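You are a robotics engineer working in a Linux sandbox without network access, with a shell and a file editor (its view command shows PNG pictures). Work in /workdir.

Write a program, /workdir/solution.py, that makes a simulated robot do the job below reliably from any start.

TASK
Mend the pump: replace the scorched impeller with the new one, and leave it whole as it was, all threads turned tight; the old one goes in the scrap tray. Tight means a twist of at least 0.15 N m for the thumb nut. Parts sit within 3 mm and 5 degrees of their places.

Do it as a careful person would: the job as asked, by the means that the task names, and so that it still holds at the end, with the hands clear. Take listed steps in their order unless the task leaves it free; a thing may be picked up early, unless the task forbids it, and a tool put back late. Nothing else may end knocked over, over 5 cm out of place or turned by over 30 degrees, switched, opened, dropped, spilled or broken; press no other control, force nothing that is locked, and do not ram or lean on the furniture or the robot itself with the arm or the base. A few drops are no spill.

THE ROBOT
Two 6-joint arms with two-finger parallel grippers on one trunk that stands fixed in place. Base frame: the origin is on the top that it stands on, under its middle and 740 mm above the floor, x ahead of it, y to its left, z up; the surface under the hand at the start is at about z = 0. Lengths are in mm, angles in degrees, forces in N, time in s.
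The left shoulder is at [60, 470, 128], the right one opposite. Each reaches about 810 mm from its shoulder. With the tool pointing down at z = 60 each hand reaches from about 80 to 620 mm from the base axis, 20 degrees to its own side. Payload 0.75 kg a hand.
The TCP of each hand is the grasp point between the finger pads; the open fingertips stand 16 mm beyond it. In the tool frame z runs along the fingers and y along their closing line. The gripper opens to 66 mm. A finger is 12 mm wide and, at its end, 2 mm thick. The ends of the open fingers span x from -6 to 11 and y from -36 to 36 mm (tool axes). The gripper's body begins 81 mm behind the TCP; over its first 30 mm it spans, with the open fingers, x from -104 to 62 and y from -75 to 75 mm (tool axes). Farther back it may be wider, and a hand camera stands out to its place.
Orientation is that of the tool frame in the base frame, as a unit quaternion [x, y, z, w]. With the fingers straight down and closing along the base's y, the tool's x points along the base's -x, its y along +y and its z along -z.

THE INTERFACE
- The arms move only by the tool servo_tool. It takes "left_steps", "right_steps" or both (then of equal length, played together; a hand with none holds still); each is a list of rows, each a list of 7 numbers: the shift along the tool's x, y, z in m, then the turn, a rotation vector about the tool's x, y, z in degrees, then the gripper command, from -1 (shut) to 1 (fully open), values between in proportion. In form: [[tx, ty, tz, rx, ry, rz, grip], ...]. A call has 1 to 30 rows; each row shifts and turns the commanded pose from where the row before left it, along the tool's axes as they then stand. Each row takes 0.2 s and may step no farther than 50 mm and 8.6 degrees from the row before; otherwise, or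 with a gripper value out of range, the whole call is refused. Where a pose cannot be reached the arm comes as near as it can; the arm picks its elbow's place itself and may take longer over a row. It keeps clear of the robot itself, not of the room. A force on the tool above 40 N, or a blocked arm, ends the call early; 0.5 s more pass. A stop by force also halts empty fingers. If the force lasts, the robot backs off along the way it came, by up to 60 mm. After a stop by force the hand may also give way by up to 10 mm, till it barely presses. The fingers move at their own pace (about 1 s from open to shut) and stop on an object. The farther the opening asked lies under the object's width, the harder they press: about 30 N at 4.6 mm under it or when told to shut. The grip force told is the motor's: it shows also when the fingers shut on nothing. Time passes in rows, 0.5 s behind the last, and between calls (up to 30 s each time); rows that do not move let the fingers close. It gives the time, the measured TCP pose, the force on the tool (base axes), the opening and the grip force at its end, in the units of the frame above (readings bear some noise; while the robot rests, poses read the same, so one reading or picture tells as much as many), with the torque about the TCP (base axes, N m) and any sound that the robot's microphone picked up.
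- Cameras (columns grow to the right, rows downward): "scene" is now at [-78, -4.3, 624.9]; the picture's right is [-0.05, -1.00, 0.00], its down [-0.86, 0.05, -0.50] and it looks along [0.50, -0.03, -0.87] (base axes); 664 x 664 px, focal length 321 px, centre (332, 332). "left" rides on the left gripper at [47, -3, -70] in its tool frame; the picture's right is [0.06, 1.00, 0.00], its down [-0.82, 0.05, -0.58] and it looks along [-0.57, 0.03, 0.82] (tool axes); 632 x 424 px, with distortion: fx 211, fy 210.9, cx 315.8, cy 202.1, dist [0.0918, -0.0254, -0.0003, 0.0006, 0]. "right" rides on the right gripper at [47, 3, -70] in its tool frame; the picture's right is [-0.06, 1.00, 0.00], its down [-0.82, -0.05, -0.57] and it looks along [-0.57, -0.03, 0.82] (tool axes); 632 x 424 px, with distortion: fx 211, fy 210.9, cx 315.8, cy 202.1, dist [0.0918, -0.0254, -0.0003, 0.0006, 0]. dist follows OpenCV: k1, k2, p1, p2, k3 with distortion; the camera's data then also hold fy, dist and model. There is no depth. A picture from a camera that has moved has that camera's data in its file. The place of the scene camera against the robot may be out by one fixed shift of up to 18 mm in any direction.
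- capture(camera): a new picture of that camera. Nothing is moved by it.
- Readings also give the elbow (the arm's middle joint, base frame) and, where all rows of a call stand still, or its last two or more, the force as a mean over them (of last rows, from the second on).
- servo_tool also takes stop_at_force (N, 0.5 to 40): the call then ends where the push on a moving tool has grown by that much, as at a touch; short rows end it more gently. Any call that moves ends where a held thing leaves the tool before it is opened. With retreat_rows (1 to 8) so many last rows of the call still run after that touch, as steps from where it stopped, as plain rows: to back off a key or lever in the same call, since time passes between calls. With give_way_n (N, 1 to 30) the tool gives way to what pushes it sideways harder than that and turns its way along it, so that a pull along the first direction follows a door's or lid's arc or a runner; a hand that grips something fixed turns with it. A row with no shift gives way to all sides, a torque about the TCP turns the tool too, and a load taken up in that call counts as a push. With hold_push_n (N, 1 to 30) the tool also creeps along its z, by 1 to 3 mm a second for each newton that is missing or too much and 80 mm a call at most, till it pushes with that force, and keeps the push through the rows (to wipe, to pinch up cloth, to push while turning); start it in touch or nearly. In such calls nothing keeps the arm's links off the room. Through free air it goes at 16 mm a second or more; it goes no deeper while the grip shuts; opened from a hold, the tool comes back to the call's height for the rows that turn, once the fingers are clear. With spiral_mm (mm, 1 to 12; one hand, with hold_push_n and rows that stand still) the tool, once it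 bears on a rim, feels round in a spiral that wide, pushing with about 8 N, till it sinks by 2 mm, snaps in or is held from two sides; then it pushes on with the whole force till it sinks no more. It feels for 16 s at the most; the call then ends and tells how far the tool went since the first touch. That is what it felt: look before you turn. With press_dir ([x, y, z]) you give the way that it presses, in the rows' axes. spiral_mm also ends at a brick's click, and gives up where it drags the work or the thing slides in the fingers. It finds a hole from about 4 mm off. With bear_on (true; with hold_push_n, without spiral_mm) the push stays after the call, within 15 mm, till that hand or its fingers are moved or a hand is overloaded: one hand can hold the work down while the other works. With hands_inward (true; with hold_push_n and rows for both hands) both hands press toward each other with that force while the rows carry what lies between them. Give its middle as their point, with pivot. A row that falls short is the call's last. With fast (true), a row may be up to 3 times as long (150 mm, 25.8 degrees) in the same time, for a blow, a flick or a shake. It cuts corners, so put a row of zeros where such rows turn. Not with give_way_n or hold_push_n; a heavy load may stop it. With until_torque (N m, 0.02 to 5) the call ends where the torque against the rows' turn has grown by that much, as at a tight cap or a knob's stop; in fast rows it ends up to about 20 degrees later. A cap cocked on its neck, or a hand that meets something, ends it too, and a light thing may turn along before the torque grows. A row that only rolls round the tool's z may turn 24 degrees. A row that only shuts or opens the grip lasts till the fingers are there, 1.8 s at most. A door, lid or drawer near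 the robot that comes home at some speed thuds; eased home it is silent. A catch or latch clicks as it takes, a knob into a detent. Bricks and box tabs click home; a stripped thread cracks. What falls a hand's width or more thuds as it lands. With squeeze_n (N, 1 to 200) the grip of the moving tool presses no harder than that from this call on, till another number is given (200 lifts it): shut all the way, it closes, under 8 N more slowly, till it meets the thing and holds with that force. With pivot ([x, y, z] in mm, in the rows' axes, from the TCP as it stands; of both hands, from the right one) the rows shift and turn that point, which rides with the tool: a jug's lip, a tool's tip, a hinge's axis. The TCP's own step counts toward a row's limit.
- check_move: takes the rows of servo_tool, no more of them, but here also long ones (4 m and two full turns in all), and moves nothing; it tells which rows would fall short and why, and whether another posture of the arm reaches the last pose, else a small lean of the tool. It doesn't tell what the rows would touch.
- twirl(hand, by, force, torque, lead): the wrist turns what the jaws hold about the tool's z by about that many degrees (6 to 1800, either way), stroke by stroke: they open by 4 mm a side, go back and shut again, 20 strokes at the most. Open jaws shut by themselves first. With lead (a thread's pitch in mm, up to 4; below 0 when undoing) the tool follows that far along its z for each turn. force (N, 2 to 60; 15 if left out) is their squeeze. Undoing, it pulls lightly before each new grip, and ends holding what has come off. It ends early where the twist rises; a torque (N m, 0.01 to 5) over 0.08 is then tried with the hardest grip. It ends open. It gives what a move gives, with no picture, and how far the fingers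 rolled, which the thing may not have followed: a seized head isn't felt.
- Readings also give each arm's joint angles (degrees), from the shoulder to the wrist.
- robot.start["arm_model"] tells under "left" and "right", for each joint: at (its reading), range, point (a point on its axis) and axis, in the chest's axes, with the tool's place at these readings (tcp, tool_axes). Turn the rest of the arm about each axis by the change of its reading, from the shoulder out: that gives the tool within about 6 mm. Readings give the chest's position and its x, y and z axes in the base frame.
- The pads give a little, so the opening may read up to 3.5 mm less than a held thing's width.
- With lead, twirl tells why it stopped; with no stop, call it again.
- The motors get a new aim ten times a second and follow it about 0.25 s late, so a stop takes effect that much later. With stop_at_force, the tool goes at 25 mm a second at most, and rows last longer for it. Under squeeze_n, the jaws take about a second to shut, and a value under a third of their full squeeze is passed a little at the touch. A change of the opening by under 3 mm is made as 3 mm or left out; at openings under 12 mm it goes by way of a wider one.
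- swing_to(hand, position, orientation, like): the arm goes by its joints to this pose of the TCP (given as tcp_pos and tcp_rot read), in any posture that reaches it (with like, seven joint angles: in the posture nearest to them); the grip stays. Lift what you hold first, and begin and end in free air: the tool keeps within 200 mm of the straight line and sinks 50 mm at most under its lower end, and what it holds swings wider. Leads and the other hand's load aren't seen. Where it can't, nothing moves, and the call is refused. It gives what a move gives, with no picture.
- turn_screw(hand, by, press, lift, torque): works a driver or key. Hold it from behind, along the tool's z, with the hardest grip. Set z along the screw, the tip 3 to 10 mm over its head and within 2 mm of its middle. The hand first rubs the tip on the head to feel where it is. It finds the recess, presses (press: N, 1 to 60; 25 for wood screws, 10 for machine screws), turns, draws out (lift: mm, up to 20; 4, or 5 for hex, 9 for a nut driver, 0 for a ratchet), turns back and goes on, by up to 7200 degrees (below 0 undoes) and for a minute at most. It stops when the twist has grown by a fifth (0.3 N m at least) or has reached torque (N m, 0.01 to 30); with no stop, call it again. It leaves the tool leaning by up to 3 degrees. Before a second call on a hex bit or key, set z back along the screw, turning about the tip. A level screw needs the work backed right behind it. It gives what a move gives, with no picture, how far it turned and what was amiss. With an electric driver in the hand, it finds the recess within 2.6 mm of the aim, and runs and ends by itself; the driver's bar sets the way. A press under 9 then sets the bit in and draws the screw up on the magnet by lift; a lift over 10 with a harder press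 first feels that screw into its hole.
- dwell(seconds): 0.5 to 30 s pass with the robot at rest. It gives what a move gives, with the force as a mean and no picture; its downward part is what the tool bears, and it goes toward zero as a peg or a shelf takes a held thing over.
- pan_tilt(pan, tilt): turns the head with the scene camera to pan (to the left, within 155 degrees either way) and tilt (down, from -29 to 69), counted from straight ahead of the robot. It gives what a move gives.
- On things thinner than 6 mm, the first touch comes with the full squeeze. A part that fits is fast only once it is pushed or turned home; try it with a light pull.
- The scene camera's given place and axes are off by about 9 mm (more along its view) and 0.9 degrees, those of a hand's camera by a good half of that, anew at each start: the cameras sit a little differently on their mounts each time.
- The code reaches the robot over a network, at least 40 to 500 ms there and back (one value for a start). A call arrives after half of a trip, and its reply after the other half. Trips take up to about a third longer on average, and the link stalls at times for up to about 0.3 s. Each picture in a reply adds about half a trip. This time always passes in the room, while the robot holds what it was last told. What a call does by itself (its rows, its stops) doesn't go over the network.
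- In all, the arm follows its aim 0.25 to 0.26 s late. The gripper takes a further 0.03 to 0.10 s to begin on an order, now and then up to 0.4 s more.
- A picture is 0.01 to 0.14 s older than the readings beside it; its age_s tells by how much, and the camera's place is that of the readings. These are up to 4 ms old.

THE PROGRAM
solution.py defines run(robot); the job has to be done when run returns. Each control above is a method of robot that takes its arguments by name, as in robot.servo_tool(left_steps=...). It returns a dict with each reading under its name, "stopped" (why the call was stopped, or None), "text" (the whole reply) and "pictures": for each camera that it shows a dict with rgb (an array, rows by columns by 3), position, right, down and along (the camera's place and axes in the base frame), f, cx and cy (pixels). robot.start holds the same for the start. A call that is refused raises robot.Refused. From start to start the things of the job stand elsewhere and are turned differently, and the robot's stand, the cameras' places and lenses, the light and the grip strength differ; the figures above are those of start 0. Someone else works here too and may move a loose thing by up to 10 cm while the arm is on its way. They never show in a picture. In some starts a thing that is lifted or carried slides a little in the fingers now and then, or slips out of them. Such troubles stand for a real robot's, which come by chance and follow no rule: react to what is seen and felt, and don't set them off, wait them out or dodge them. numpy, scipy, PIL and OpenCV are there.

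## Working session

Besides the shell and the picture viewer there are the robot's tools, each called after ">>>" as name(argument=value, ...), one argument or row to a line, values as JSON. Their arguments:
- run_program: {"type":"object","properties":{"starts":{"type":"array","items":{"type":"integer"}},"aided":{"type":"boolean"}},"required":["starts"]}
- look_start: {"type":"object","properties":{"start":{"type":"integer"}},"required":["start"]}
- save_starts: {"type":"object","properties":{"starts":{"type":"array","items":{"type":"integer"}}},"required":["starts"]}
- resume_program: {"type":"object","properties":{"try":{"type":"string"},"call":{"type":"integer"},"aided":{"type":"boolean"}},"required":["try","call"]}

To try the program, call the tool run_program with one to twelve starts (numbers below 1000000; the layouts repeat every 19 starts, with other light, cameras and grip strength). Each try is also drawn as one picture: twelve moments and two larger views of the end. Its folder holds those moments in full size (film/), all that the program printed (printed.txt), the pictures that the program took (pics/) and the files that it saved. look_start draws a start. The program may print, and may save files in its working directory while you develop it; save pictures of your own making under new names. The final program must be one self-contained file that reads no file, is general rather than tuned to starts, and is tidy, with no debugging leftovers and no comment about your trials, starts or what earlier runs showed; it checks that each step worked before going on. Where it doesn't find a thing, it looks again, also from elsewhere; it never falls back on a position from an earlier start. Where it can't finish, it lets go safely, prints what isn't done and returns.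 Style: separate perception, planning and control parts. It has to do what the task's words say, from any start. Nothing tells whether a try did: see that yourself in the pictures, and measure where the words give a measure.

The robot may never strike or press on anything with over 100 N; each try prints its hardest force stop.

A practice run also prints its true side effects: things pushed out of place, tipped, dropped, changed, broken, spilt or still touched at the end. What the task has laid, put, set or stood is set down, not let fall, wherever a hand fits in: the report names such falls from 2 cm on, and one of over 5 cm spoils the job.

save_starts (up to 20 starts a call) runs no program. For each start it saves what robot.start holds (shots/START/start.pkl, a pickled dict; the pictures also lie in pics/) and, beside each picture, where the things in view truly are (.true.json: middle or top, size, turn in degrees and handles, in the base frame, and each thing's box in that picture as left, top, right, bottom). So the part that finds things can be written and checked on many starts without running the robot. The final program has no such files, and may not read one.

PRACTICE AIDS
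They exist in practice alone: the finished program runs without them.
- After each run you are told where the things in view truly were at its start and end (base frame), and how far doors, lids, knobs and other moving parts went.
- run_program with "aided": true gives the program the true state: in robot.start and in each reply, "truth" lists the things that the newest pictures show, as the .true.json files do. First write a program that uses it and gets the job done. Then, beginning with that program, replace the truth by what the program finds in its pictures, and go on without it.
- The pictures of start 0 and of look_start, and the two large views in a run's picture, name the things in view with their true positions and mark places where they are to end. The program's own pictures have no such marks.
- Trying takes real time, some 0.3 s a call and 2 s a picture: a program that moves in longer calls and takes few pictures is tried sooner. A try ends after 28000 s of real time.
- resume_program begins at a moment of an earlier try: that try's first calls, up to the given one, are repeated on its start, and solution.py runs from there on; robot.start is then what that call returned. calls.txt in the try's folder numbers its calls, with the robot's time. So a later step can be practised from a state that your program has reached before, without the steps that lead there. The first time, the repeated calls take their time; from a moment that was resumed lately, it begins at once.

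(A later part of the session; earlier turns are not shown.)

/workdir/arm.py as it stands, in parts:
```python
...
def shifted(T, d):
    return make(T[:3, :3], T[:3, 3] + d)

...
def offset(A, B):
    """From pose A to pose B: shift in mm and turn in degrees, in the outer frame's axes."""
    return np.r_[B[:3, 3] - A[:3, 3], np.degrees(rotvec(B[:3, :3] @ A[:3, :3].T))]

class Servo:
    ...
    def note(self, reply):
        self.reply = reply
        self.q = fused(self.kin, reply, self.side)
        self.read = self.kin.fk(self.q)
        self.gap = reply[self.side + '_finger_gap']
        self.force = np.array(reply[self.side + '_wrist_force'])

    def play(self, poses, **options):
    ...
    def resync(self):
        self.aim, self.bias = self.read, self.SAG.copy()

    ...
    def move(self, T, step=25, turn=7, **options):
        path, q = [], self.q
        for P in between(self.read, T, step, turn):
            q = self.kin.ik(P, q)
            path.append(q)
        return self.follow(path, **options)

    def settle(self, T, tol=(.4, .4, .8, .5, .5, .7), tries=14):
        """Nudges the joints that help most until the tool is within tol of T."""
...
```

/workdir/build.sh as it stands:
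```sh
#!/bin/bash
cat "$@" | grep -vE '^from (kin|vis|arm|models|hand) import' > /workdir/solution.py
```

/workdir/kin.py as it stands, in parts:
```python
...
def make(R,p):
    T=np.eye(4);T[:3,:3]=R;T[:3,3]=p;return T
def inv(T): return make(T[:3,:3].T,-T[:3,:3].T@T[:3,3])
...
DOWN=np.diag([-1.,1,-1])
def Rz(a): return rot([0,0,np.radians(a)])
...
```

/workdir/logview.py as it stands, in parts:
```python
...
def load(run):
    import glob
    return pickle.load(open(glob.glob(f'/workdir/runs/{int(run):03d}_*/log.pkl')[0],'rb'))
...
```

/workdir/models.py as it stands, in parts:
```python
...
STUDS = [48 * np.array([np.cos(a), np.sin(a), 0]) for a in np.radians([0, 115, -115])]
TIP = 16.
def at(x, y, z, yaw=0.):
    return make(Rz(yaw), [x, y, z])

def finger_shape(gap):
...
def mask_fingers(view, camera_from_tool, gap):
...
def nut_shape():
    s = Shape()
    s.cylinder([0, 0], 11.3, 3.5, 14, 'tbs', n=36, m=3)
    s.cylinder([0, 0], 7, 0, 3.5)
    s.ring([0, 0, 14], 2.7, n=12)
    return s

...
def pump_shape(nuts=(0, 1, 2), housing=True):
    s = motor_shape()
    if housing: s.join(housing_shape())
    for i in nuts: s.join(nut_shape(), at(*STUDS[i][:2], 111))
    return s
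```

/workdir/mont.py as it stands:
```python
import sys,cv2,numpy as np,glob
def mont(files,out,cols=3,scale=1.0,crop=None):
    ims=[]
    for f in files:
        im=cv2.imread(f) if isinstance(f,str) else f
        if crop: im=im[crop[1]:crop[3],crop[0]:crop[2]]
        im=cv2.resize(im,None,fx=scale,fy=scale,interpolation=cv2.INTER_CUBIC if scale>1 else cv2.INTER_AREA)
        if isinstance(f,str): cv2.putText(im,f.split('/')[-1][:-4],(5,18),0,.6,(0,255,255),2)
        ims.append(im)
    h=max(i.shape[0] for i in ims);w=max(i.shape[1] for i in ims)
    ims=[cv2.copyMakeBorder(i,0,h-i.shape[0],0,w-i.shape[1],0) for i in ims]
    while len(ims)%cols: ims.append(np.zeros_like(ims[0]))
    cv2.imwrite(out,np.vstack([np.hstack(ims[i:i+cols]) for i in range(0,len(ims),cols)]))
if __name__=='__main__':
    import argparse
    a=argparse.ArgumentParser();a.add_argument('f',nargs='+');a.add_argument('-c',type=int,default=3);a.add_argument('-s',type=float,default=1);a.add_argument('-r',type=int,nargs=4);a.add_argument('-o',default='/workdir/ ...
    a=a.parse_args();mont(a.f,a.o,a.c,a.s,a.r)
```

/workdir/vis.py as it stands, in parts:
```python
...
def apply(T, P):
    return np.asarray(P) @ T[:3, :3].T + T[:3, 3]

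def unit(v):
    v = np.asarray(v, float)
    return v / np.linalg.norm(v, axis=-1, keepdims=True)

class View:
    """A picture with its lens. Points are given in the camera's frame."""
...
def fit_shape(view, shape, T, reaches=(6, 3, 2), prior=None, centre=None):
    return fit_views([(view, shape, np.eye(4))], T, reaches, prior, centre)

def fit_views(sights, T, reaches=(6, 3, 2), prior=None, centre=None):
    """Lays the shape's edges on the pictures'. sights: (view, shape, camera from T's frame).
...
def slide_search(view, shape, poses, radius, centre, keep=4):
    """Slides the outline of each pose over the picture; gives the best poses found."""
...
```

```bash
cd /workdir && cat logview.py dev.py; ls runs runs/011_start0 runs/011_start0/*; cat runs/011_start0/printed.txt; cat runs/011_start0/calls.txt | tail -30
```

```text
import pickle,sys,cv2,numpy as np
from mont import mont
def load(run):
    import glob
    return pickle.load(open(glob.glob(f'/workdir/runs/{int(run):03d}_*/log.pkl')[0],'rb'))
def view(L,idx,cols=3,scale=1,crop=None,out='/workdir/v/a.png'):
    ims=[]
    for i in idx:
        im=L[i]['pic']['rgb'][:,:,::-1].copy()
        if crop: im=im[crop[1]:crop[3],crop[0]:crop[2]]
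        im=cv2.resize(im,None,fx=scale,fy=scale,interpolation=cv2.INTER_CUBIC if scale>1 else cv2.INTER_AREA)
        cv2.putText(im,f"{i} {L[i]['tag']}",(3,14),0,.5,(0,255,255),1);ims.append(im)
    mont(ims,out,cols)
if __name__=='__main__':
    import argparse
    a=argparse.ArgumentParser();a.add_argument('run');a.add_argument('i',nargs='*',type=int);a.add_argument('-c',type=int,default=3);a.add_argument('-s',type=float,default=1);a.add_argument('-r',type=int,nargs=4)
    a=a.parse_args();L=load(a.run)
    view(L,a.i or range(len(L)),a.c,a.s,a.r)
from vis import *
from logview import load
from mont import mont
np.set_printoptions(precision=2,suppress=True,linewidth=170)
def draw(view,items,scale=3,crop=None,label=''):
    if crop is None:
        uv=np.vstack([outline(view,s,T)[1] for s,T in items]);c=(uv.min(0)+uv.max(0))/2;h=max(40,(uv.max(0)-uv.min(0)).max()/2+8)
        crop=[int(c[0]-h),int(c[1]-h),int(c[0]+h),int(c[1]+h)];scale=scale*170/(2*h)
    M=np.array([[scale,0,-crop[0]*scale],[0,scale,-crop[1]*scale]])
    im=view.rgb[:,:,::-1].copy()
    e=cv2.morphologyEx(view.hidden.astype(np.uint8),cv2.MORPH_GRADIENT,np.ones((2,2),np.uint8))>0;im[e]=(im[e]*.5+[127,60,0]).astype(np.uint8)
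    im=cv2.warpAffine(im,M,(int((crop[2]-crop[0])*scale),int((crop[3]-crop[1])*scale)),flags=cv2.INTER_CUBIC)
    for (s,T),col in zip(items,[(0,0,255),(255,0,255),(0,255,0),(255,255,0)]*3):
        for p in outline(view,s,T)[1]:
            q=(p-crop[:2])*scale;cv2.circle(im,(int(q[0]*16),int(q[1]*16)),20,col,-1,cv2.LINE_AA,4)
    cv2.putText(im,label,(3,14),0,.5,(0,255,255),1)
    return im
def six(T): return np.r_[T[:3,3],np.degrees(rotvec(T[:3,:3]))]

def bundle(build,G,free,groups,poses,centre,rounds=((4,3),(3,2),(2,2),(2,1.5),(1.5,1.5)),priors=None,gs=1.):
    """groups: list of lists of (view,arg); build(G,arg)"""
    G=dict(G);centre=np.array(centre,float)
    for reaches in rounds:
        cache={}
        def shapes(arg):
            if arg not in cache: cache[arg]=[build(G,arg)]+[build({**G,k:G[k]+.05},arg) for k in free]
            return cache[arg]
        S=np.eye(len(free))*gs;b=np.zeros(len(free));shares=[];back=[]
        for i,g in enumerate(groups):
            f=fit_views([(v,shapes(a)[0],np.eye(4)) for v,a in g],poses[i],reaches,centre=centre,prior=None if priors is None else priors[i]);T=poses[i]=f.pose;shares.append(f.share)
            if f.count<8: back.append(None);continue
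            eye=inv(T)[:3,3];args={id(v):a for v,a in g}
            def proj(T,k): return np.vstack([s[0].project(apply(T,shapes(args[id(s[0])])[k].all_edges(eye)[0][s[5]])) for s in f.seen])
            now=proj(T,0)
            A=np.column_stack([((proj(nudge(T,d,centre),0)-now)*f.normal).sum(1)/d.sum() for d in np.diag([.05]*3+[1e-3]*3)])
            B=np.column_stack([((proj(T,k+1)-now)*f.normal).sum(1)/.05 for k in range(len(free))])
            r=((f.target-now)*f.normal).sum(1);w=f.w
            sp=np.array([30,30,30,20,20,20.] if priors is None else priors[i][1],float)
            Hi=np.linalg.inv(A.T@(A*w[:,None])+np.diag(1/(sp*[1,1,1,*[np.pi/180]*3])**2));AB=A.T@(B*w[:,None])
            S+=B.T@(B*w[:,None])-AB.T@Hi@AB;b+=B.T@(w*r);back.append(-Hi@AB)
        d=np.linalg.solve(S,b)*1.2
        for k,x in zip(free,d):G[k]+=x
        for i,B in enumerate(back):
            if B is not None: poses[i]=nudge(poses[i],B@d,centre)
        print('share',np.mean(shares).round(3),np.min(shares).round(2),'step',abs(d).max().round(2))
    print({k:round(float(G[k]),2) for k in G});return G,poses
runs/011_start0/calls.txt
runs/011_start0/film.png
runs/011_start0/log.pkl
runs/011_start0/printed.txt
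runs/011_start0/solution.py

runs:
002_start0
003_start0
004_start0
005_start0
006_start0
007_start0
008_start0
009_start0
010_start0
011_start0

runs/011_start0:
calls.txt
film
film.png
log.pkl
pics
printed.txt
solution.py

runs/011_start0/film:
00_0s.png
01_6s.png
02_11s.png
03_16s.png
04_22s.png
05_23s.png
06_55s.png
07_89s.png
08_89s.png
09_129s.png
10_129s.png
11_129s.png

runs/011_start0/pics:
000_left.json
000_left.png
000_right.json
000_right.png
000_scene.json
000_scene.png
006_left.json
006_left.png
009_left.json
009_left.png
013_left.json
013_left.png
016_left.json
016_left.png
020_left.json
020_left.png
022_left.json
022_left.png
026_left.json
026_left.png
027_scene.json
027_scene.png
030_left.json
030_left.png
031_scene.json
031_scene.png
034_left.json
034_left.png
035_scene.json
035_scene.png
038_left.json
038_left.png
039_scene.json
039_scene.png
mount left 1.0 [ 2.39 -5.08 -9.35 -0.35  0.15 -0.35]
fix 0.83 391 [ 0.59  4.09  1.85 -0.3   2.   -1.08]
fix 0.88 268 [-0.09 -0.58 -0.78  0.06  0.01  0.34]
place True [ 0.04 -0.04  0.34  0.2   0.02  0.19]
fix 0.88 265 [ 0.64  0.07 -0.19 -0.07 -0.05  0.05]
place True [-0.07 -0.35  0.57 -0.07 -0.   -0.12]
fix 0.83 238 [0.5  0.08 0.05 0.01 0.03 0.13]
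    thumb nut [327.0, 20.0, 118.0] -90.0 0;    thumb nut [259.0, 64.0, 118.0] -90.0 0;    thumb nut [259.0, -23.0, 118.0] -90.0 0;    pump motor [280.0, 20.0, 67.0] -90.0 0;
twirl {'hand': 'left', 'by': -360, 'lead': -1.0, 'force': 20} moved [-0.34  0.19  1.43  0.54  0.06 -1.58] gap 35.0 [ 0.   1.9 -0.5] ['t: 55.2', 'fingers rolled: -360.0', 'strokes: 4']
fix 0.72 182 [ 0.   -0.08  0.07 -0.04  0.06 -0.06]
    thumb nut [327.0, 20.0, 118.0] -90.0 0;    thumb nut [259.0, 64.0, 119.0] -90.0 0;    thumb nut [259.0, -23.0, 118.0] -90.0 0;    pump motor [280.0, 20.0, 67.0] -90.0 0;
[  0.09  -0.17 117.62]
twirl {'hand': 'left', 'by': -360, 'lead': -1.0, 'force': 20} moved [ 1.34 -0.19  1.55  0.09 -0.14 -1.53] gap 35.0 [-0.8  0.4  0.8] ['t: 88.9', 'fingers rolled: -360.0', 'strokes: 4']
fix 0.75 192 [-0.25  0.11 -0.08  0.04  0.01  0.04]
    thumb nut [327.0, 20.0, 118.0] -90.0 0;    thumb nut [259.0, 64.0, 120.0] -91.0 0;    thumb nut [259.0, -23.0, 118.0] -90.0 0;    pump motor [280.0, 20.0, 67.0] -90.0 0;
[  1.18  -0.24 119.09]
twirl {'hand': 'left', 'by': -360, 'lead': -1.0, 'force': 20} moved [ 0.07  5.88 -5.44  1.28  0.57  7.74] gap 52.2 [-3.2 12.7  6.1] ['t: 129.2', 'fingers rolled: -360.0', 'strokes: 4']
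fix 0.75 181 [-0.07  2.4  -1.49 -1.07 -0.14 -0.11]
    thumb nut [327.0, 18.0, 119.0] -90.0 1;    thumb nut [259.0, 61.0, 122.0] -93.0 1;    thumb nut [259.0, -26.0, 118.0] -90.0 1;    pump motor [280.0, 19.0, 68.0] -90.0 1;
[  1.17   8.04 112.17]
t: 129.2
left_tcp_pos: [260.3, 65.6, 128.3]
left_tcp_rot: [-0.046, 0.999, 0.018, 0.012]
left_wrist_force: [-3.2, 12.7, 6.1]
left_mean force: [-3.03, 11.39, 6.51]
left_torque: [-0.33, -0.08, 0.07]
left_finger_gap: 52.2
left_grip_force: 0.0
left_joint angles: [64.6, 20.7, 0.0, 80.7, -2.1, 79.9, 70.1]
left_elbow: [130.1, 324.1, 387.0]
right_tcp_pos: [271.8, -335.9, 254.0]
right_tcp_rot: [0.002, 1.0, 0.01, 0.005]
right_wrist_force: [-0.1, -0.5, -0.3]
right_mean force: [-0.08, -0.09, 0.07]
right_torque: [-0.02, 0.0, -0.01]
right_finger_gap: 65.9
right_grip_force: 0.2
right_joint angles: [31.8, -21.0, 0.0, 106.3, 0.6, 93.6, 32.0]
right_elbow: [16.1, -497.1, 429.1]
chest position: [-0.1, -0.1, 127.9]
chest axes: [[1.0, 0.0, 0.0001], [0.0, 1.0, 0.0], [-0.0001, 0.0, 1.0]]
head pan, tilt: [-3.0, 60.0]
fingers rolled: -360.0
strokes: 4
3 6.2 s servo_tool
4 7.0 s servo_tool
5 7.1 s capture
6 8.3 s servo_tool
7 9.1 s servo_tool
8 9.2 s capture
9 10.5 s servo_tool
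10 11.3 s servo_tool
11 11.3 s capture
12 13.3 s servo_tool
13 14.9 s servo_tool
14 15.0 s capture
15 16.5 s servo_tool
16 17.9 s servo_tool
17 18.0 s capture
18 19.6 s servo_tool
19 19.7 s capture
20 21.8 s servo_tool
21 22.6 s servo_tool
22 22.7 s capture
23 22.8 s capture
24 55.2 s twirl
25 55.3 s capture
26 55.4 s capture
27 88.9 s twirl
28 89.0 s capture
29 89.1 s capture
30 129.2 s twirl
31 129.3 s capture
32 129.4 s capture
```

View /workdir/start0/pics/000_scene.png

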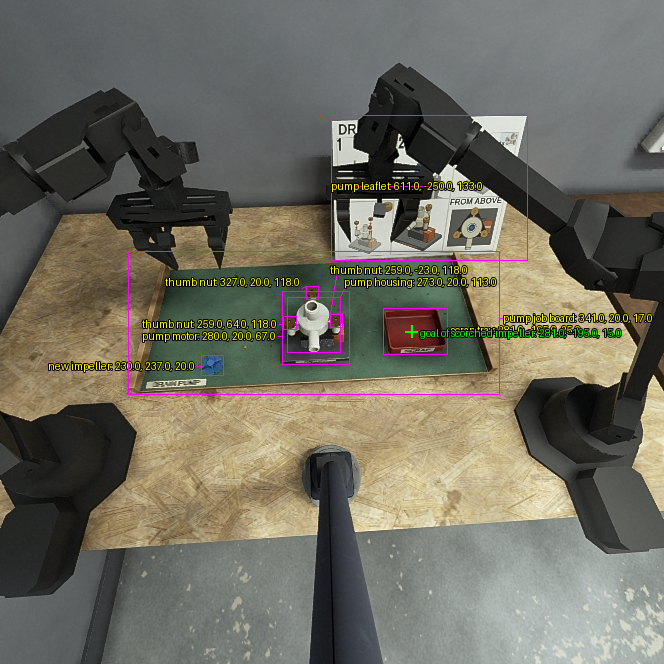

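View /workdir/runs/011_start0/film.png

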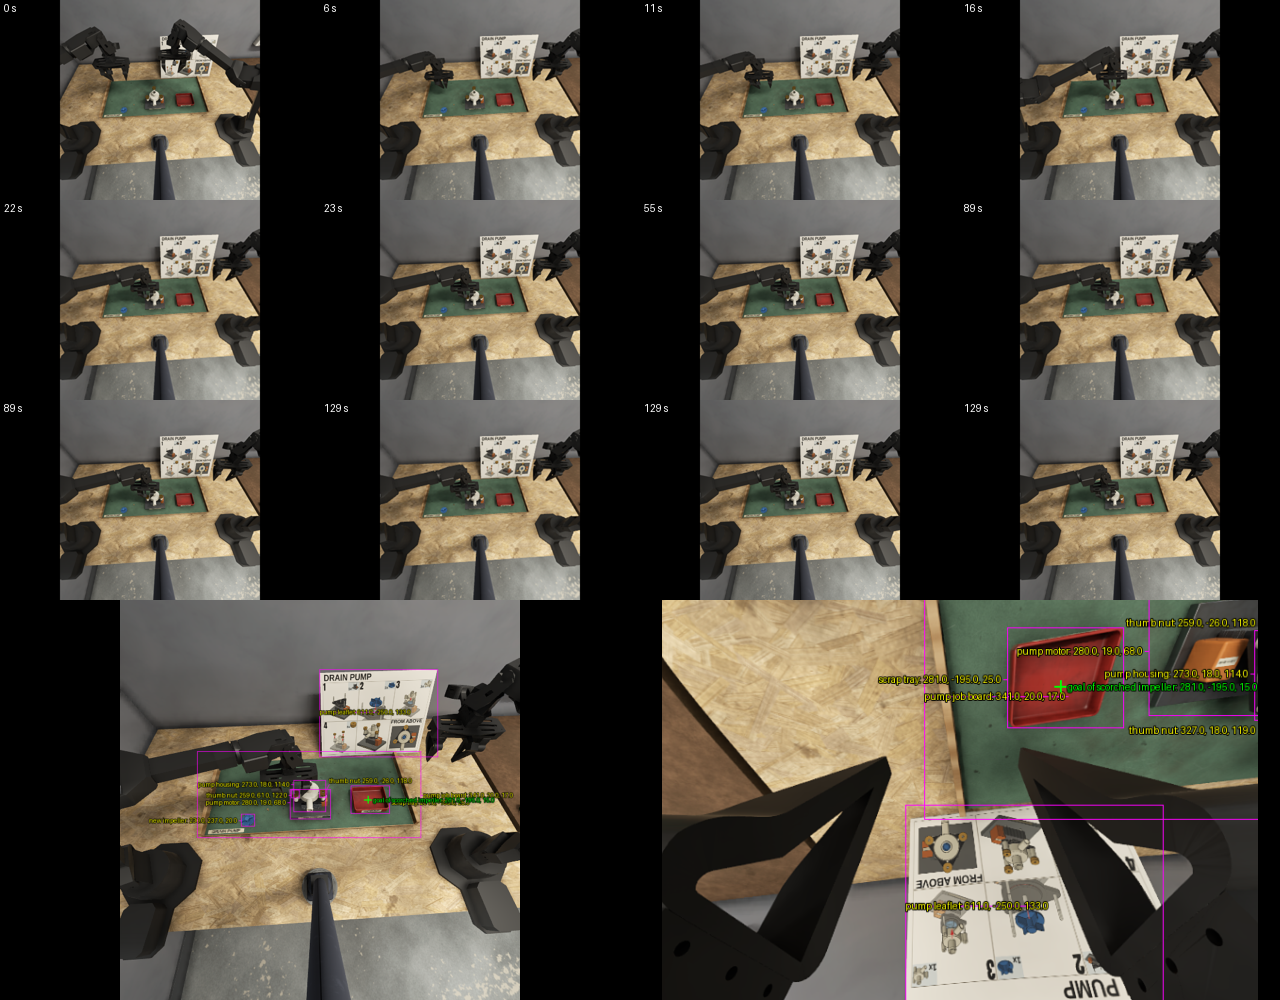

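```bash
cd /workdir && python logview.py 11 4 6 7 8 9 10 -c 2 && python - <<'E'
from logview import load
L=load(11)
for i,l in enumerate(L): print(i,l['tag'],l['gap'])
E
```

```text
Traceback (most recent call last):
  File "/workdir/logview.py", line 18, in <module>
    view(L,a.i or range(len(L)),a.c,a.s,a.r)
    ~~~~^^^^^^^^^^^^^^^^^^^^^^^^^^^^^^^^^^^^
  File "/workdir/logview.py", line 9, in view
    im=L[i]['pic']['rgb'][:,:,::-1].copy()
       ~^^^
IndexError: list index out of range
```

View /workdir/v/a.png

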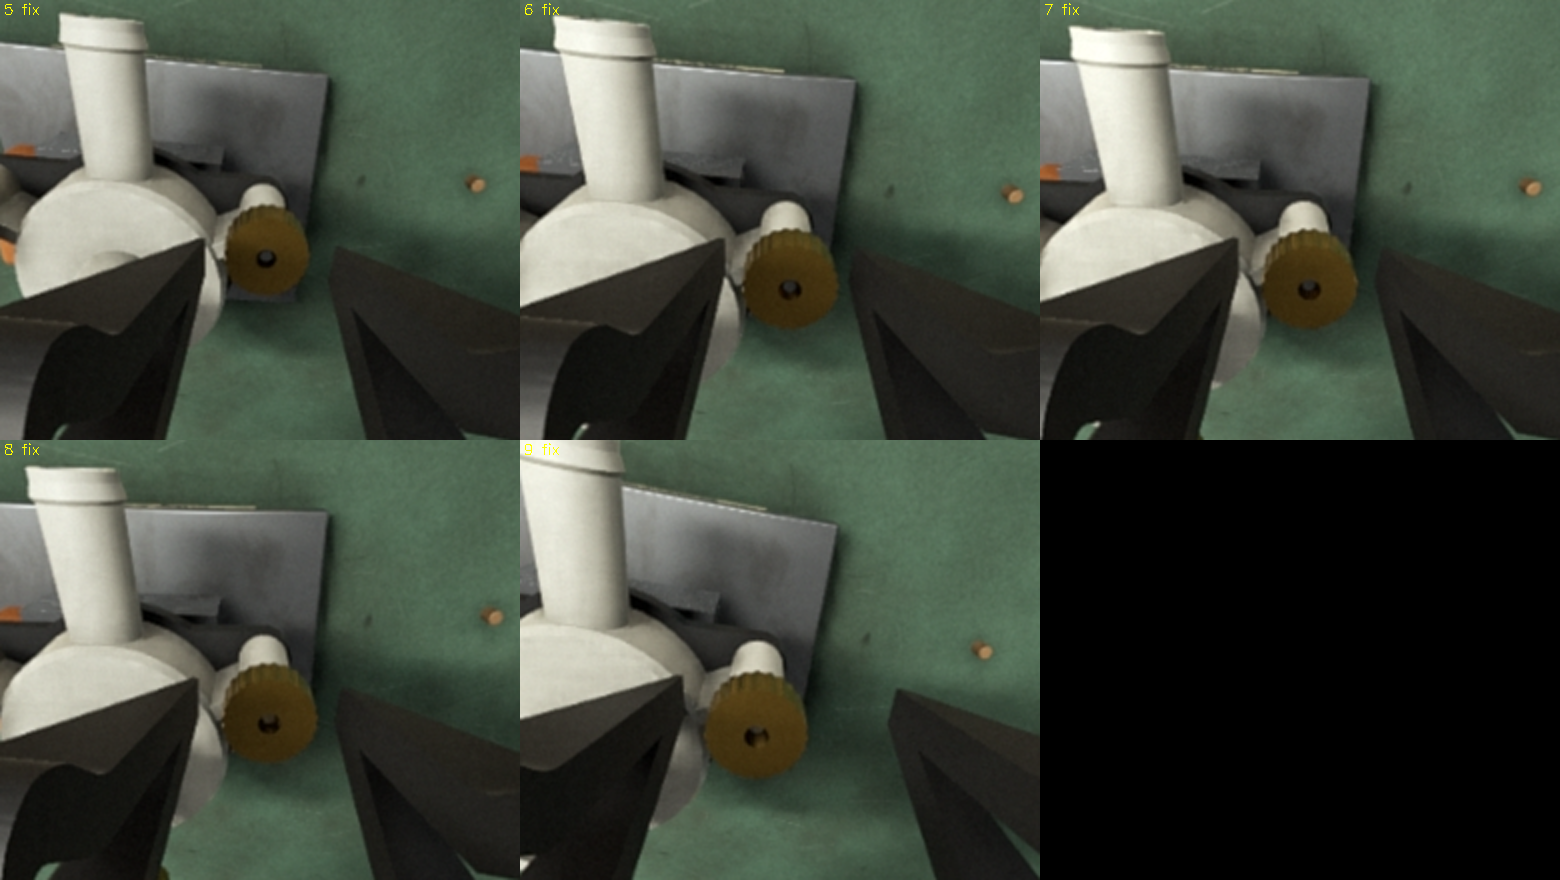

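```bash
cd /workdir && python - <<'E'
import pickle,numpy as np
s=pickle.load(open('shots/0/start.pkl','rb'))
print(s.keys())
for h in ('left','right'): print(s['arm_model'][h])
print(s['text'])
E
head -5 runs/011_start0/calls.txt; cat shots/0/pics/000_scene.true.json 2>/dev/null | head -c 3000; ls shots/0 shots/0/pics
```

```text
dict_keys(['stopped', 'text', 't', 'left_tcp_pos', 'left_tcp_rot', 'left_wrist_force', 'left_torque', 'left_finger_gap', 'left_grip_force', 'left_joint angles', 'left_elbow', 'right_tcp_pos', 'right_tcp_rot', 'right_wrist_force', 'right_torque', 'right_finger_gap', 'right_grip_force', 'right_joint angles', 'right_elbow', 'chest position', 'chest axes', 'head pan, tilt', 'pictures', 'arm_model'])
{'at': [49.43, 2.3, 0.01, 81.97, -0.03, 96.39, 49.43], 'range': [[-175.0, 175.0], [-104.0, 70.0], [0.0, 0.0], [2.0, 178.0], [-175.0, 175.0], [-105.0, 126.0], [-175.0, 175.0]], 'point': [[60.0, 470.0, -48.0], [60.0, 470.0, 0.0], [60.0, 470.0, 0.0], [106.5, 415.6, 297.4], [236.0, 264.5, 317.4], [300.7, 188.9, 327.3], [299.9, 189.8, 222.6]], 'axis': [[0.0, 0.0, -1.0], [0.7596, 0.6504, 0.0], [0.0, 0.0, 0.0], [0.7596, 0.6504, 0.0], [-0.6471, 0.7558, -0.0998], [0.7596, 0.6504, 0.0006], [0.0071, -0.0091, 0.9999]], 'slides': [False, False, False, False, False, False, False], 'tcp': [299.3, 190.7, 127.6], 'tool_axes': [[-1.0, -0.0008, 0.0063], [-0.0007, 1.0, 0.0091], [-0.0063, 0.0091, -0.9999]]}
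{'at': [53.46, 27.73, 0.0, 45.22, 0.03, 107.92, 53.41], 'range': [[-175.0, 175.0], [-104.0, 70.0], [0.0, 0.0], [2.0, 178.0], [-175.0, 175.0], [-105.0, 126.0], [-175.0, 175.0]], 'point': [[60.0, -470.0, -48.0], [60.0, -470.0, 0.0], [60.0, -470.0, 0.0], [174.5, -315.5, 237.9], [288.3, -161.9, 296.5], [345.3, -85.0, 325.8], [344.3, -86.3, 221.1]], 'axis': [[0.0, 0.0, 1.0], [-0.8035, 0.5954, 0.0], [0.0, 0.0, 0.0], [-0.8035, 0.5954, 0.0], [0.5692, 0.7681, 0.2932], [-0.8036, 0.5952, 0.0006], [-0.0095, -0.0119, -0.9999]], 'slides': [False, False, False, False, False, False, False], 'tcp': [343.4, -87.4, 126.1], 'tool_axes': [[-1.0, -0.0003, 0.0087], [-0.0004, 0.9999, -0.0119], [-0.0087, -0.0119, -0.9999]]}
t: 0.0
left_tcp_pos: [299.3, 191.0, 255.6]
left_tcp_rot: [-0.001, 1.0, 0.004, -0.004]
left_wrist_force: [-0.5, -0.4, 0.1]
left_torque: [-0.01, 0.01, 0.01]
left_finger_gap: 65.9
left_grip_force: 0.1
left_joint angles: [49.4, 2.3, 0.0, 82.0, 0.0, 96.4, 49.4]
left_elbow: [105.8, 415.9, 425.0]
right_tcp_pos: [343.3, -87.4, 254.1]
right_tcp_rot: [0.0, 1.0, -0.006, -0.004]
right_wrist_force: [0.0, -0.5, -0.1]
right_torque: [0.02, -0.03, -0.01]
right_finger_gap: 65.9
right_grip_force: 0.1
right_joint angles: [53.5, 27.7, 0.0, 45.2, 0.0, 107.9, 53.4]
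right_elbow: [175.2, -314.8, 365.9]
chest position: [-0.1, -0.1, 127.9]
chest axes: [[1.0, 0.0004, 0.0], [-0.0004, 1.0, 0.0], [0.0, 0.0, 1.0]]
head pan, tilt: [-3.0, 60.0]
1 3.0 s servo_tool
2 4.8 s servo_tool
3 6.2 s servo_tool
4 7.0 s servo_tool
5 7.1 s capture
{"time_s": 0.0, "things": [{"name": "pump housing", "centre": [273.0, 20.0, 113.0], "size": [101.0, 123.0, 56.0], "yaw": -90.0, "tilt": 0, "foot_top_z": [85.0, 141.0], "box": [287, 297, 340, 352]}, {"name": "new impeller", "centre": [230.0, 237.0, 20.0], "size": [44.0, 44.0, 17.0], "yaw": 24.0, "tilt": 0, "foot_top_z": [11.0, 28.0], "box": [201, 355, 223, 375]}, {"name": "thumb nut", "centre": [327.0, 20.0, 118.0], "size": [23.0, 22.0, 14.0], "yaw": -90.0, "tilt": 0, "foot_top_z": [111.0, 125.0], "box": [306, 286, 318, 299]}, {"name": "thumb nut", "centre": [259.0, 64.0, 118.0], "size": [23.0, 22.0, 14.0], "yaw": -90.0, "tilt": 0, "foot_top_z": [111.0, 125.0], "box": [283, 316, 296, 329]}, {"name": "thumb nut", "centre": [259.0, -23.0, 118.0], "size": [23.0, 22.0, 14.0], "yaw": -90.0, "tilt": 0, "foot_top_z": [111.0, 125.0], "box": [330, 314, 342, 327]}, {"name": "scorched impeller", "centre": [279.0, 20.0, 98.0], "size": [44.0, 44.0, 17.0], "yaw": -90.0, "tilt": 0, "foot_top_z": [89.0, 106.0]}, {"name": "pump scrap", "top": [281.0, -195.0, 15.0], "size": [114.0, 89.0], "yaw": -90.0}, {"name": "pump motor", "centre": [280.0, 20.0, 67.0], "size": [140.0, 112.0, 112.0], "yaw": -90.0, "tilt": 0, "foot_top_z": [11.0, 123.0], "box": [282, 291, 349, 364]}, {"name": "scrap tray", "centre": [281.0, -195.0, 25.0], "size": [120.0, 95.0, 28.0], "yaw": -90.0, "tilt": 0, "foot_top_z": [11.0, 39.0], "box": [383, 308, 447, 354]}, {"name": "pump job board", "centre": [341.0, 20.0, 17.0], "size": [740.0, 320.0, 33.0], "yaw": -90.0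, "tilt": 0, "foot_top_z": [0.0, 33.0], "box": [128, 251, 499, 394]}, {"name": "pump leaflet", "centre": [611.0, -250.0, 133.0], "size": [420.0, 193.0, 265.0], "yaw": -90.0, "tilt": 0, "foot_top_z": [0.0, 265.0], "box": [331, 115, 527, 260]}]}shots/0:
pics
start.pkl

shots/0/pics:
000_left.json
000_left.png
000_left.true.json
000_right.json
000_right.png
000_right.true.json
000_scene.json
000_scene.png
000_scene.true.json
```

```bash
cd /workdir && cat > hand.py <<'E'
from arm import *
from models import *
import pickle, glob, copy
LOG = []; CALLS = []
class Rec:
    """dev: counts and logs the calls"""
    def __init__(s, robot): s._r = robot; s.n = 0; s.start = robot.start; s.Refused = robot.Refused
    def __getattr__(s, name):
        if name.startswith('_'): raise AttributeError(name)
        def f(**k):
            r = getattr(s._r, name)(**k); s.n += 1
            CALLS.append((s.n, name, k, {a: b for a, b in r.items() if a not in ('pictures', 'truth')}))
            return r
        return f
class Hand(Servo):
    def __init__(self, robot, side):
        super().__init__(robot, side)
        self.told = inv(self.read) @ View(robot.start['pictures'][side]).told
        self.mount, self.E = self.told, np.eye(4)
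    def __getstate__(self): return {k: v for k, v in self.__dict__.items() if k != 'robot'}
    @property
    def pose(self): return self.E @ self.read
    @property
    def camera(self): return self.pose @ self.mount
    def look(self, tag='', mask=True):
        q = self.robot.capture(camera=self.side)
        view = View(q['pictures'][self.side])
        if mask: mask_fingers(view, inv(self.mount), self.gap)
        LOG.append(dict(n=self.robot.n, h=self.side, tag=tag, r={k: v for k, v in self.reply.items() if k != 'pictures'}, pic=q['pictures'][self.side], truth=q.get('truth'), E=self.E, mount=self.mount, read=self.read, q=self.q, gap=self.gap))
        self.truth = q.get('truth')
        return view
    def grip(self, gap, **k):
        self.gap_order = gap
        self.play([self.aim], **k)
    def rolls(self, seq, **k):
        """seq: (dz, roll, gap) rows"""
        rows = []
        for dz, a, g in seq:
            rows.append([0., 0., dz / 1000, 0., 0., float(a), round(float(np.clip(g / 33 - 1, -1, 1)), 3)])
            self.aim = self.aim @ make(Rz(a), [0, 0, dz]); self.gap_order = g
        self.note(self.robot.servo_tool(**{self.side + '_steps': rows}, **k))
        if self.reply['stopped']: print('stopped', self.reply['stopped']); self.resync()
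    def calibrate(self):
        sights = []
        for gap in (14, 40, 66):
            self.grip(gap); self.grip(gap)
            sights.append((self.look('cal', False), finger_shape(self.gap), np.eye(4)))
        T0, c = inv(self.told), np.array([0, 0, 10.])
        ray = unit(apply(T0, c))
        seeds = slide_search(*sights[-1][:2], [shifted(T0, ray * d) for d in np.arange(-16, 21, 2.)], 35, c, 4)
        f = max((fit_views(sights, T, (4, 3, 2), (T0, [6, 6, 6, .4, .4, .4]), self.told[:3, 3]) for T in seeds), key=lambda f: f.share)
        self.mount = inv(f.pose); print('mount', self.side, f.share, offset(self.told, self.mount))
    def fix(self, shape, W, wide=False, tag='fix', say=True):
        view = self.view = self.look(tag); T = inv(self.camera) @ W; c = np.array([0, 0, 110.])
        ray = unit(apply(T, c))
        seeds = slide_search(view, shape, [shifted(T, ray * d) @ at(0, 0, 0, a) for d in range(-24, 25, 8) for a in (-8, -4, 0, 4, 8)], 40, c, 4) if wide else [T]
        f = max((fit_shape(view, shape, S, (6, 4, 2, 1.5), centre=c) for S in seeds), key=lambda f: f.share)
        old = self.pose
        if f.share > .5: self.E = W @ inv(f.pose) @ inv(self.mount) @ inv(self.read)
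        LOG[-1]['E'] = self.E
        if say: print('fix', len(LOG) - 1, round(f.share, 2), f.count, offset(old, self.pose))
        return f
    def go(self, T, **k): return self.move(inv(self.E) @ T, **k)
    def place(self, T, **k):
        ok = self.settle(inv(self.E) @ T, **k); print('place', ok, offset(T, self.pose)); return ok
    def call(self, name, **k):
        before = self.pose
        self.note(getattr(self.robot, name)(**k)); self.resync()
        t = self.reply['text']
        print(name, k, 'moved', offset(before, self.pose), 'gap', self.gap, self.force, [l for l in t.split('\n') if not l.startswith(('left', 'right', 'chest', 'head'))])
    def tell(self, *names, fresh=True):
        for t in (self.robot.capture(camera='scene').get('truth') if fresh else self.truth) or []:
            if any(n in t['name'] for n in names) and 'centre' in t: print('   ', t['name'], t['centre'], t['yaw'], t['tilt'], end=';')
        print()
def save(): pickle.dump(LOG, open('log.pkl', 'wb')); pickle.dump(CALLS, open('calls.pkl', 'wb'))
def checkpoint(robot, name, **state):
    pickle.dump((robot.n, state), open(f'cp_{name}.pkl', 'wb')); print('CHECKPOINT', name, 'call', robot.n)
def restore(robot, run, name):
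    robot.n, state = pickle.load(open(glob.glob(f'/workdir/runs/{run:03d}_*/cp_{name}.pkl')[0], 'rb'))
    for v in state.values():
        if isinstance(v, Hand): v.robot = robot
    return state
np.set_printoptions(precision=2, suppress=True, linewidth=190)
def run(robot):
    try: main(Rec(robot))
    finally: save()
E
cat > exp9.py <<'E'
def nut_height(L,W,i,h):
    T=inv(L.camera)@W@at(*STUDS[i][:2],111+h)
    f=fit_shape(L.view,nut_shape(),T,(3,2,1.5),(T,[.5,.5,3,1,1,1]))
    return apply(inv(W)@L.camera@f.pose,[0,0,0])-STUDS[i]-[0,0,111],f.share
def main(robot):
    L,R=Hand(robot,'left'),Hand(robot,'right')
    R.move(make(DOWN,[280,-330,250]))
    L.move(make(DOWN,[330,200,150]));L.calibrate()
    W=at(279.3,20.2,0);sh=pump_shape()
    L.go(make(DOWN,[280,100,200]));L.go(make(DOWN,[280,20,195]));L.fix(sh,W,True)
    p=apply(W,STUDS[1]);psi=-65-48
    def over(z): return make(Rz(psi)@DOWN,p+[0,0,z+TIP])
    L.grip(31)
    L.go(over(160));L.fix(sh,W,True);L.go(over(132),step=5);L.place(over(132));L.fix(sh,W)
    L.go(over(117),step=3);L.place(over(116));L.fix(sh,W)
    h=0
    stroke=[(0,0,0)]+[(0,-24,0)]*4+[(0,0,0),(0,0,31)]+[(0,24,31)]*4+[(0,0,31)]
    for i in range(14):
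        L.rolls(stroke*2);f=L.fix(pump_shape((0,2)),W,say=False)
        d,s=nut_height(L,W,1,h);h=d[2]
        print(i,round(f.share,2),'nut',d,round(s,2),'hand',offset(over(116+h),L.pose),L.force,L.gap,L.reply['t'])
        L.tell('nut','motor',fresh=False)
        e=offset(over(116+h),L.pose)
        if np.hypot(*e[:2])>1.5 or abs(e[2])>2: L.place(over(116+h),tol=(.8,.8,1.2,1,1,2))
        checkpoint(robot,f's{i}',L=L,R=R,h=h)
E
./build.sh kin.py arm.py vis.py models.py hand.py exp9.py
```

```text
(no output)
```

>>> run_program(
  starts=[0],
  aided=true,
)

```text
start 0: the program crashed; ended at 34 s after 26 calls; force stops 0; side effects: none; picture: runs/012_start0/film.png
truly, at the start (base frame, mm): pump housing middle [273.0, 20.0, 113.0], turned -90.0 degrees; new impeller middle [230.0, 237.0, 20.0], turned 24.0 degrees; thumb nut middle [327.0, 20.0, 118.0], turned -90.0 degrees; thumb nut middle [259.0, 64.0, 118.0], turned -90.0 degrees; thumb nut middle [259.0, -23.0, 118.0], turned -90.0 degrees; scorched impeller middle [279.0, 20.0, 98.0], turned -90.0 degrees; pump scrap top [281.0, -195.0, 15.0], turned -90.0 degrees; pump motor middle [280.0, 20.0, 67.0], turned -90.0 degrees; scrap tray middle [281.0, -195.0, 25.0], turned -90.0 degrees; pump job board middle [341.0, 20.0, 17.0], turned -90.0 degrees; pump leaflet middle [611.0, -250.0, 133.0], turned -90.0 degrees
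truly, at the end (base frame, mm): pump housing middle [273.0, 20.0, 113.0], turned -90.0 degrees; new impeller middle [230.0, 237.0, 20.0], turned 24.0 degrees; thumb nut middle [327.0, 20.0, 118.0], turned -90.0 degrees; thumb nut middle [259.0, 64.0, 118.0], turned 96.0 degrees; thumb nut middle [259.0, -23.0, 118.0], turned -90.0 degrees; pump scrap top [281.0, -195.0, 15.0], turned -90.0 degrees; pump motor middle [280.0, 20.0, 67.0], turned -90.0 degrees; pump job board middle [341.0, 20.0, 17.0], turned -90.0 degrees; scrap tray middle [281.0, -195.0, 25.0], turned -90.0 degrees; pump leaflet middle [611.0, -250.0, 133.0], turned -90.0 degrees
mount left 1.0 [ 2.39 -5.08 -9.35 -0.35  0.15 -0.35]
fix 3 0.82 389 [ 0.55  4.12  1.89 -0.3   2.03 -1.09]
fix 4 0.89 346 [-0.54 -0.54 -0.84  0.27 -0.03  0.35]
place True [-0.28  0.03 -0.08  0.2   0.04 -0.03]
fix 5 0.85 293 [ 0.96  0.07  0.03  0.03 -0.01  0.08]
place True [ 0.14  0.28  0.35  0.41  0.07 -0.27]
fix 6 0.87 258 [ 0.43 -0.1  -0.26  0.    0.11  0.07]
0 0.86 nut [-0.01 -0.3   0.17] 0.92 hand [-0.27  0.64 -1.53  0.72  0.37 -0.34] [-1.4  1.9 -0.3] 31.5 34.1
    thumb nut [327.0, 20.0, 118.0] -90.0 0;    thumb nut [259.0, 64.0, 118.0] 96.0 0;    thumb nut [259.0, -23.0, 118.0] -90.0 0;    pump motor [280.0, 20.0, 67.0] -90.0 0;
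Traceback (most recent call last):
  File "solution.py", line 509, in run
    try: main(Rec(robot))
         ~~~~^^^^^^^^^^^^
  File "solution.py", line 535, in main
    checkpoint(robot,f's{i}',L=L,R=R,h=h)
    ~~~~~~~~~~^^^^^^^^^^^^^^^^^^^^^^^^^^^
  File "solution.py", line 501, in checkpoint
    pickle.dump((robot.n, state), open(f'cp_{name}.pkl', 'wb')); print('CHECKPOINT', name, 'call', robot.n)
    ~~~~~~~~~~~^^^^^^^^^^^^^^^^^^^^^^^^^^^^^^^^^^^^^^^^^^^^^^^^
_pickle.PicklingError: Can't pickle <class '<run_path>.Hand'>: import of module '<run_path>' failed
```

```bash
cd /workdir && python - <<'E'
s=open('hand.py').read()
a=s.index('def checkpoint');b=s.index('np.set_printoptions')
s=s[:a]+'''def freeze(v):
    if isinstance(v, Rec): return ('@robot',)
    if isinstance(v, (View, Fit)): return None
    if isinstance(v, dict): return {k: freeze(x) for k, x in v.items()}
    if isinstance(v, list): return [freeze(x) for x in v]
    if type(v).__name__ in globals() and hasattr(v, '__dict__'): return ('@obj', type(v).__name__, freeze(v.__dict__))
    return v
def thaw(v, robot):
    if isinstance(v, tuple) and len(v) and isinstance(v[0], str) and v[0] == '@robot': return robot
    if isinstance(v, tuple) and len(v) and isinstance(v[0], str) and v[0] == '@obj':
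        o = object.__new__(globals()[v[1]]); o.__dict__.update(thaw(v[2], robot)); return o
    if isinstance(v, dict): return {k: thaw(x, robot) for k, x in v.items()}
    if isinstance(v, list): return [thaw(x, robot) for x in v]
    return v
def checkpoint(robot, name, **state):
    pickle.dump((robot.n, freeze(state)), open(f'cp_{name}.pkl', 'wb')); print('CP', name, 'call', robot.n)
def restore(robot, run, name):
    robot.n, state = pickle.load(open(glob.glob(f'/workdir/runs/{run:03d}_*/cp_{name}.pkl')[0], 'rb'))
    return thaw(state, robot)
'''+s[b:]
s=s.replace("    def __getstate__(self): return {k: v for k, v in self.__dict__.items() if k != 'robot'}\n","")
open('hand.py','w').write(s)
E
./build.sh kin.py arm.py vis.py models.py hand.py exp9.py
```

```text
(no output)
```

>>> run_program(
  starts=[0],
  aided=true,
)

```text
start 0: the program ran to its end; ended at 127 s after 58 calls; force stops 0; side effects: none; picture: runs/013_start0/film.png
truly, at the start (base frame, mm): pump housing middle [273.0, 20.0, 113.0], turned -90.0 degrees; new impeller middle [230.0, 237.0, 20.0], turned 24.0 degrees; thumb nut middle [327.0, 20.0, 118.0], turned -90.0 degrees; thumb nut middle [259.0, 64.0, 118.0], turned -90.0 degrees; thumb nut middle [259.0, -23.0, 118.0], turned -90.0 degrees; scorched impeller middle [279.0, 20.0, 98.0], turned -90.0 degrees; pump scrap top [281.0, -195.0, 15.0], turned -90.0 degrees; pump motor middle [280.0, 20.0, 67.0], turned -90.0 degrees; scrap tray middle [281.0, -195.0, 25.0], turned -90.0 degrees; pump job board middle [341.0, 20.0, 17.0], turned -90.0 degrees; pump leaflet middle [611.0, -250.0, 133.0], turned -90.0 degrees
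truly, at the end (base frame, mm): pump housing middle [273.0, 20.0, 113.0], turned -90.0 degrees; new impeller middle [230.0, 237.0, 20.0], turned 24.0 degrees; thumb nut middle [327.0, 20.0, 118.0], turned -90.0 degrees; thumb nut middle [259.0, 63.0, 123.0], turned 25.0 degrees; thumb nut middle [259.0, -23.0, 118.0], turned -90.0 degrees; pump scrap top [281.0, -195.0, 15.0], turned -90.0 degrees; pump motor middle [280.0, 20.0, 67.0], turned -90.0 degrees; pump job board middle [341.0, 20.0, 17.0], turned -90.0 degrees; scrap tray middle [281.0, -195.0, 25.0], turned -90.0 degrees; pump leaflet middle [611.0, -250.0, 133.0], turned -90.0 degrees
  1.19 -0.39  0.05 -0.06]
CP s5 call 37
6 0.87 nut [-0.08 -0.2   2.91] 0.93 hand [ 1.11  0.2   0.08 -0.13 -0.19 -0.08] [ 0.1 -0.3  0.8] 30.7 75.4
    thumb nut [327.0, 20.0, 118.0] -90.0 0;    thumb nut [259.0, 64.0, 121.0] 149.0 0;    thumb nut [259.0, -23.0, 118.0] -90.0 0;    pump motor [280.0, 20.0, 67.0] -90.0 0;
CP s6 call 39
7 0.82 nut [-0.01 -0.18  3.33] 0.89 hand [ 0.31 -0.45 -0.5  -0.19 -0.    0.42] [-0.3  2.1  0.4] 31.0 82.4
    thumb nut [327.0, 20.0, 118.0] -90.0 0;    thumb nut [259.0, 64.0, 121.0] -19.0 0;    thumb nut [259.0, -23.0, 118.0] -90.0 0;    pump motor [280.0, 20.0, 67.0] -90.0 0;
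CP s7 call 41
8 0.82 nut [-0.08 -0.27  3.68] 0.86 hand [ 0.24 -0.22 -1.41 -0.16  0.05  0.22] [-0.4 -0.1  0.5] 31.7 89.2
    thumb nut [327.0, 20.0, 118.0] -90.0 0;    thumb nut [259.0, 64.0, 122.0] 170.0 0;    thumb nut [259.0, -23.0, 118.0] -90.0 0;    pump motor [280.0, 20.0, 67.0] -90.0 0;
CP s8 call 43
9 0.81 nut [-0.1  -0.23  4.04] 0.89 hand [ 0.39 -0.22 -1.81 -0.14  0.04  0.14] [-1.2  2.1  0.2] 30.9 95.9
    thumb nut [327.0, 20.0, 118.0] -90.0 0;    thumb nut [259.0, 64.0, 122.0] -1.0 0;    thumb nut [259.0, -23.0, 118.0] -90.0 0;    pump motor [280.0, 20.0, 67.0] -90.0 0;
CP s9 call 45
10 0.83 nut [-0.04 -0.29  4.48] 0.86 hand [ 0.37 -0.52 -2.66 -0.22  0.09  0.03] [ 0.5 -0.7  0.3] 31.7 102.7
    thumb nut [327.0, 20.0, 118.0] -90.0 0;    thumb nut [259.0, 64.0, 123.0] -173.0 0;    thumb nut [259.0, -23.0, 118.0] -90.0 0;    pump motor [280.0, 20.0, 67.0] -90.0 0;
place True [ 0.36  0.39 -0.28 -0.29 -0.07 -0.21]
CP s10 call 49
11 0.83 nut [ 0.02 -0.41  4.7 ] 0.9 hand [ 0.07  0.6   1.38 -0.47 -0.2   0.34] [-0.1 -1.1 -0.6] 31.0 111.2
    thumb nut [327.0, 20.0, 118.0] -90.0 0;    thumb nut [259.0, 63.0, 123.0] 13.0 0;    thumb nut [259.0, -23.0, 118.0] -90.0 0;    pump motor [280.0, 20.0, 67.0] -90.0 0;
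CP s11 call 51
12 0.82 nut [-0.05 -0.11  4.65] 0.94 hand [ 0.04  0.06  3.02 -0.75 -0.22  0.21] [ 2.  -2.4  0.7] 31.0 117.9
    thumb nut [327.0, 20.0, 118.0] -90.0 0;    thumb nut [259.0, 64.0, 123.0] -159.0 0;    thumb nut [259.0, -23.0, 118.0] -90.0 0;    pump motor [280.0, 20.0, 67.0] -90.0 0;
place True [ 0.35  0.36  0.62 -0.52  0.03 -0.05]
CP s12 call 56
13 0.83 nut [-0.03 -0.27  4.77] 0.92 hand [-0.26 -0.49 -0.81 -0.53  0.22  0.71] [-0.8  0.1  0.5] 30.7 127.1
    thumb nut [327.0, 20.0, 118.0] -90.0 0;    thumb nut [259.0, 63.0, 123.0] 25.0 0;    thumb nut [259.0, -23.0, 118.0] -90.0 0;    pump motor [280.0, 20.0, 67.0] -90.0 0;
CP s13 call 58
```

```bash
cd /workdir && grep -E "^[0-9]+ " runs/013_start0/printed.txt; python logview.py 13 7 12 16 17 18 20 -c 3 -s 3 -r 240 130 400 280
```

```text
0 0.83 nut [ 0.03 -0.12  0.53] 0.93 hand [ 0.66 -0.71 -0.91  0.15  0.11  0.63] [-0.5 -0.1  1.1] 31.5 32.7
1 0.8 nut [-0.02 -0.27  0.74] 0.92 hand [ 0.44 -0.39 -1.41  0.3   0.25  0.44] [0.2 0.5 0.5] 30.9 39.4
2 0.82 nut [-0.01 -0.26  1.2 ] 0.89 hand [ 1.01 -0.28 -2.57  0.26  0.18  0.6 ] [-0.7  1.3 -1.1] 31.4 46.2
3 0.81 nut [-0.02 -0.26  1.52] 0.94 hand [0.29 0.51 0.85 0.05 0.14 0.03] [ 0.4  0.1 -1.1] 31.0 54.5
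4 0.79 nut [-0.12 -0.22  1.95] 0.89 hand [ 0.07 -0.22  1.56 -0.21 -0.03 -0.17] [ 2.2 -2.   0.2] 31.5 61.1
5 0.84 nut [-0.04 -0.13  2.43] 0.9 hand [-0.45  0.3   2.   -0.37  0.19 -0.06] [-1.1  0.9 -1. ] 30.9 67.9
6 0.87 nut [-0.08 -0.2   2.91] 0.93 hand [ 1.11  0.2   0.08 -0.13 -0.19 -0.08] [ 0.1 -0.3  0.8] 30.7 75.4
7 0.82 nut [-0.01 -0.18  3.33] 0.89 hand [ 0.31 -0.45 -0.5  -0.19 -0.    0.42] [-0.3  2.1  0.4] 31.0 82.4
8 0.82 nut [-0.08 -0.27  3.68] 0.86 hand [ 0.24 -0.22 -1.41 -0.16  0.05  0.22] [-0.4 -0.1  0.5] 31.7 89.2
9 0.81 nut [-0.1  -0.23  4.04] 0.89 hand [ 0.39 -0.22 -1.81 -0.14  0.04  0.14] [-1.2  2.1  0.2] 30.9 95.9
10 0.83 nut [-0.04 -0.29  4.48] 0.86 hand [ 0.37 -0.52 -2.66 -0.22  0.09  0.03] [ 0.5 -0.7  0.3] 31.7 102.7
11 0.83 nut [ 0.02 -0.41  4.7 ] 0.9 hand [ 0.07  0.6   1.38 -0.47 -0.2   0.34] [-0.1 -1.1 -0.6] 31.0 111.2
12 0.82 nut [-0.05 -0.11  4.65] 0.94 hand [ 0.04  0.06  3.02 -0.75 -0.22  0.21] [ 2.  -2.4  0.7] 31.0 117.9
13 0.83 nut [-0.03 -0.27  4.77] 0.92 hand [-0.26 -0.49 -0.81 -0.53  0.22  0.71] [-0.8  0.1  0.5] 30.7 127.1
```

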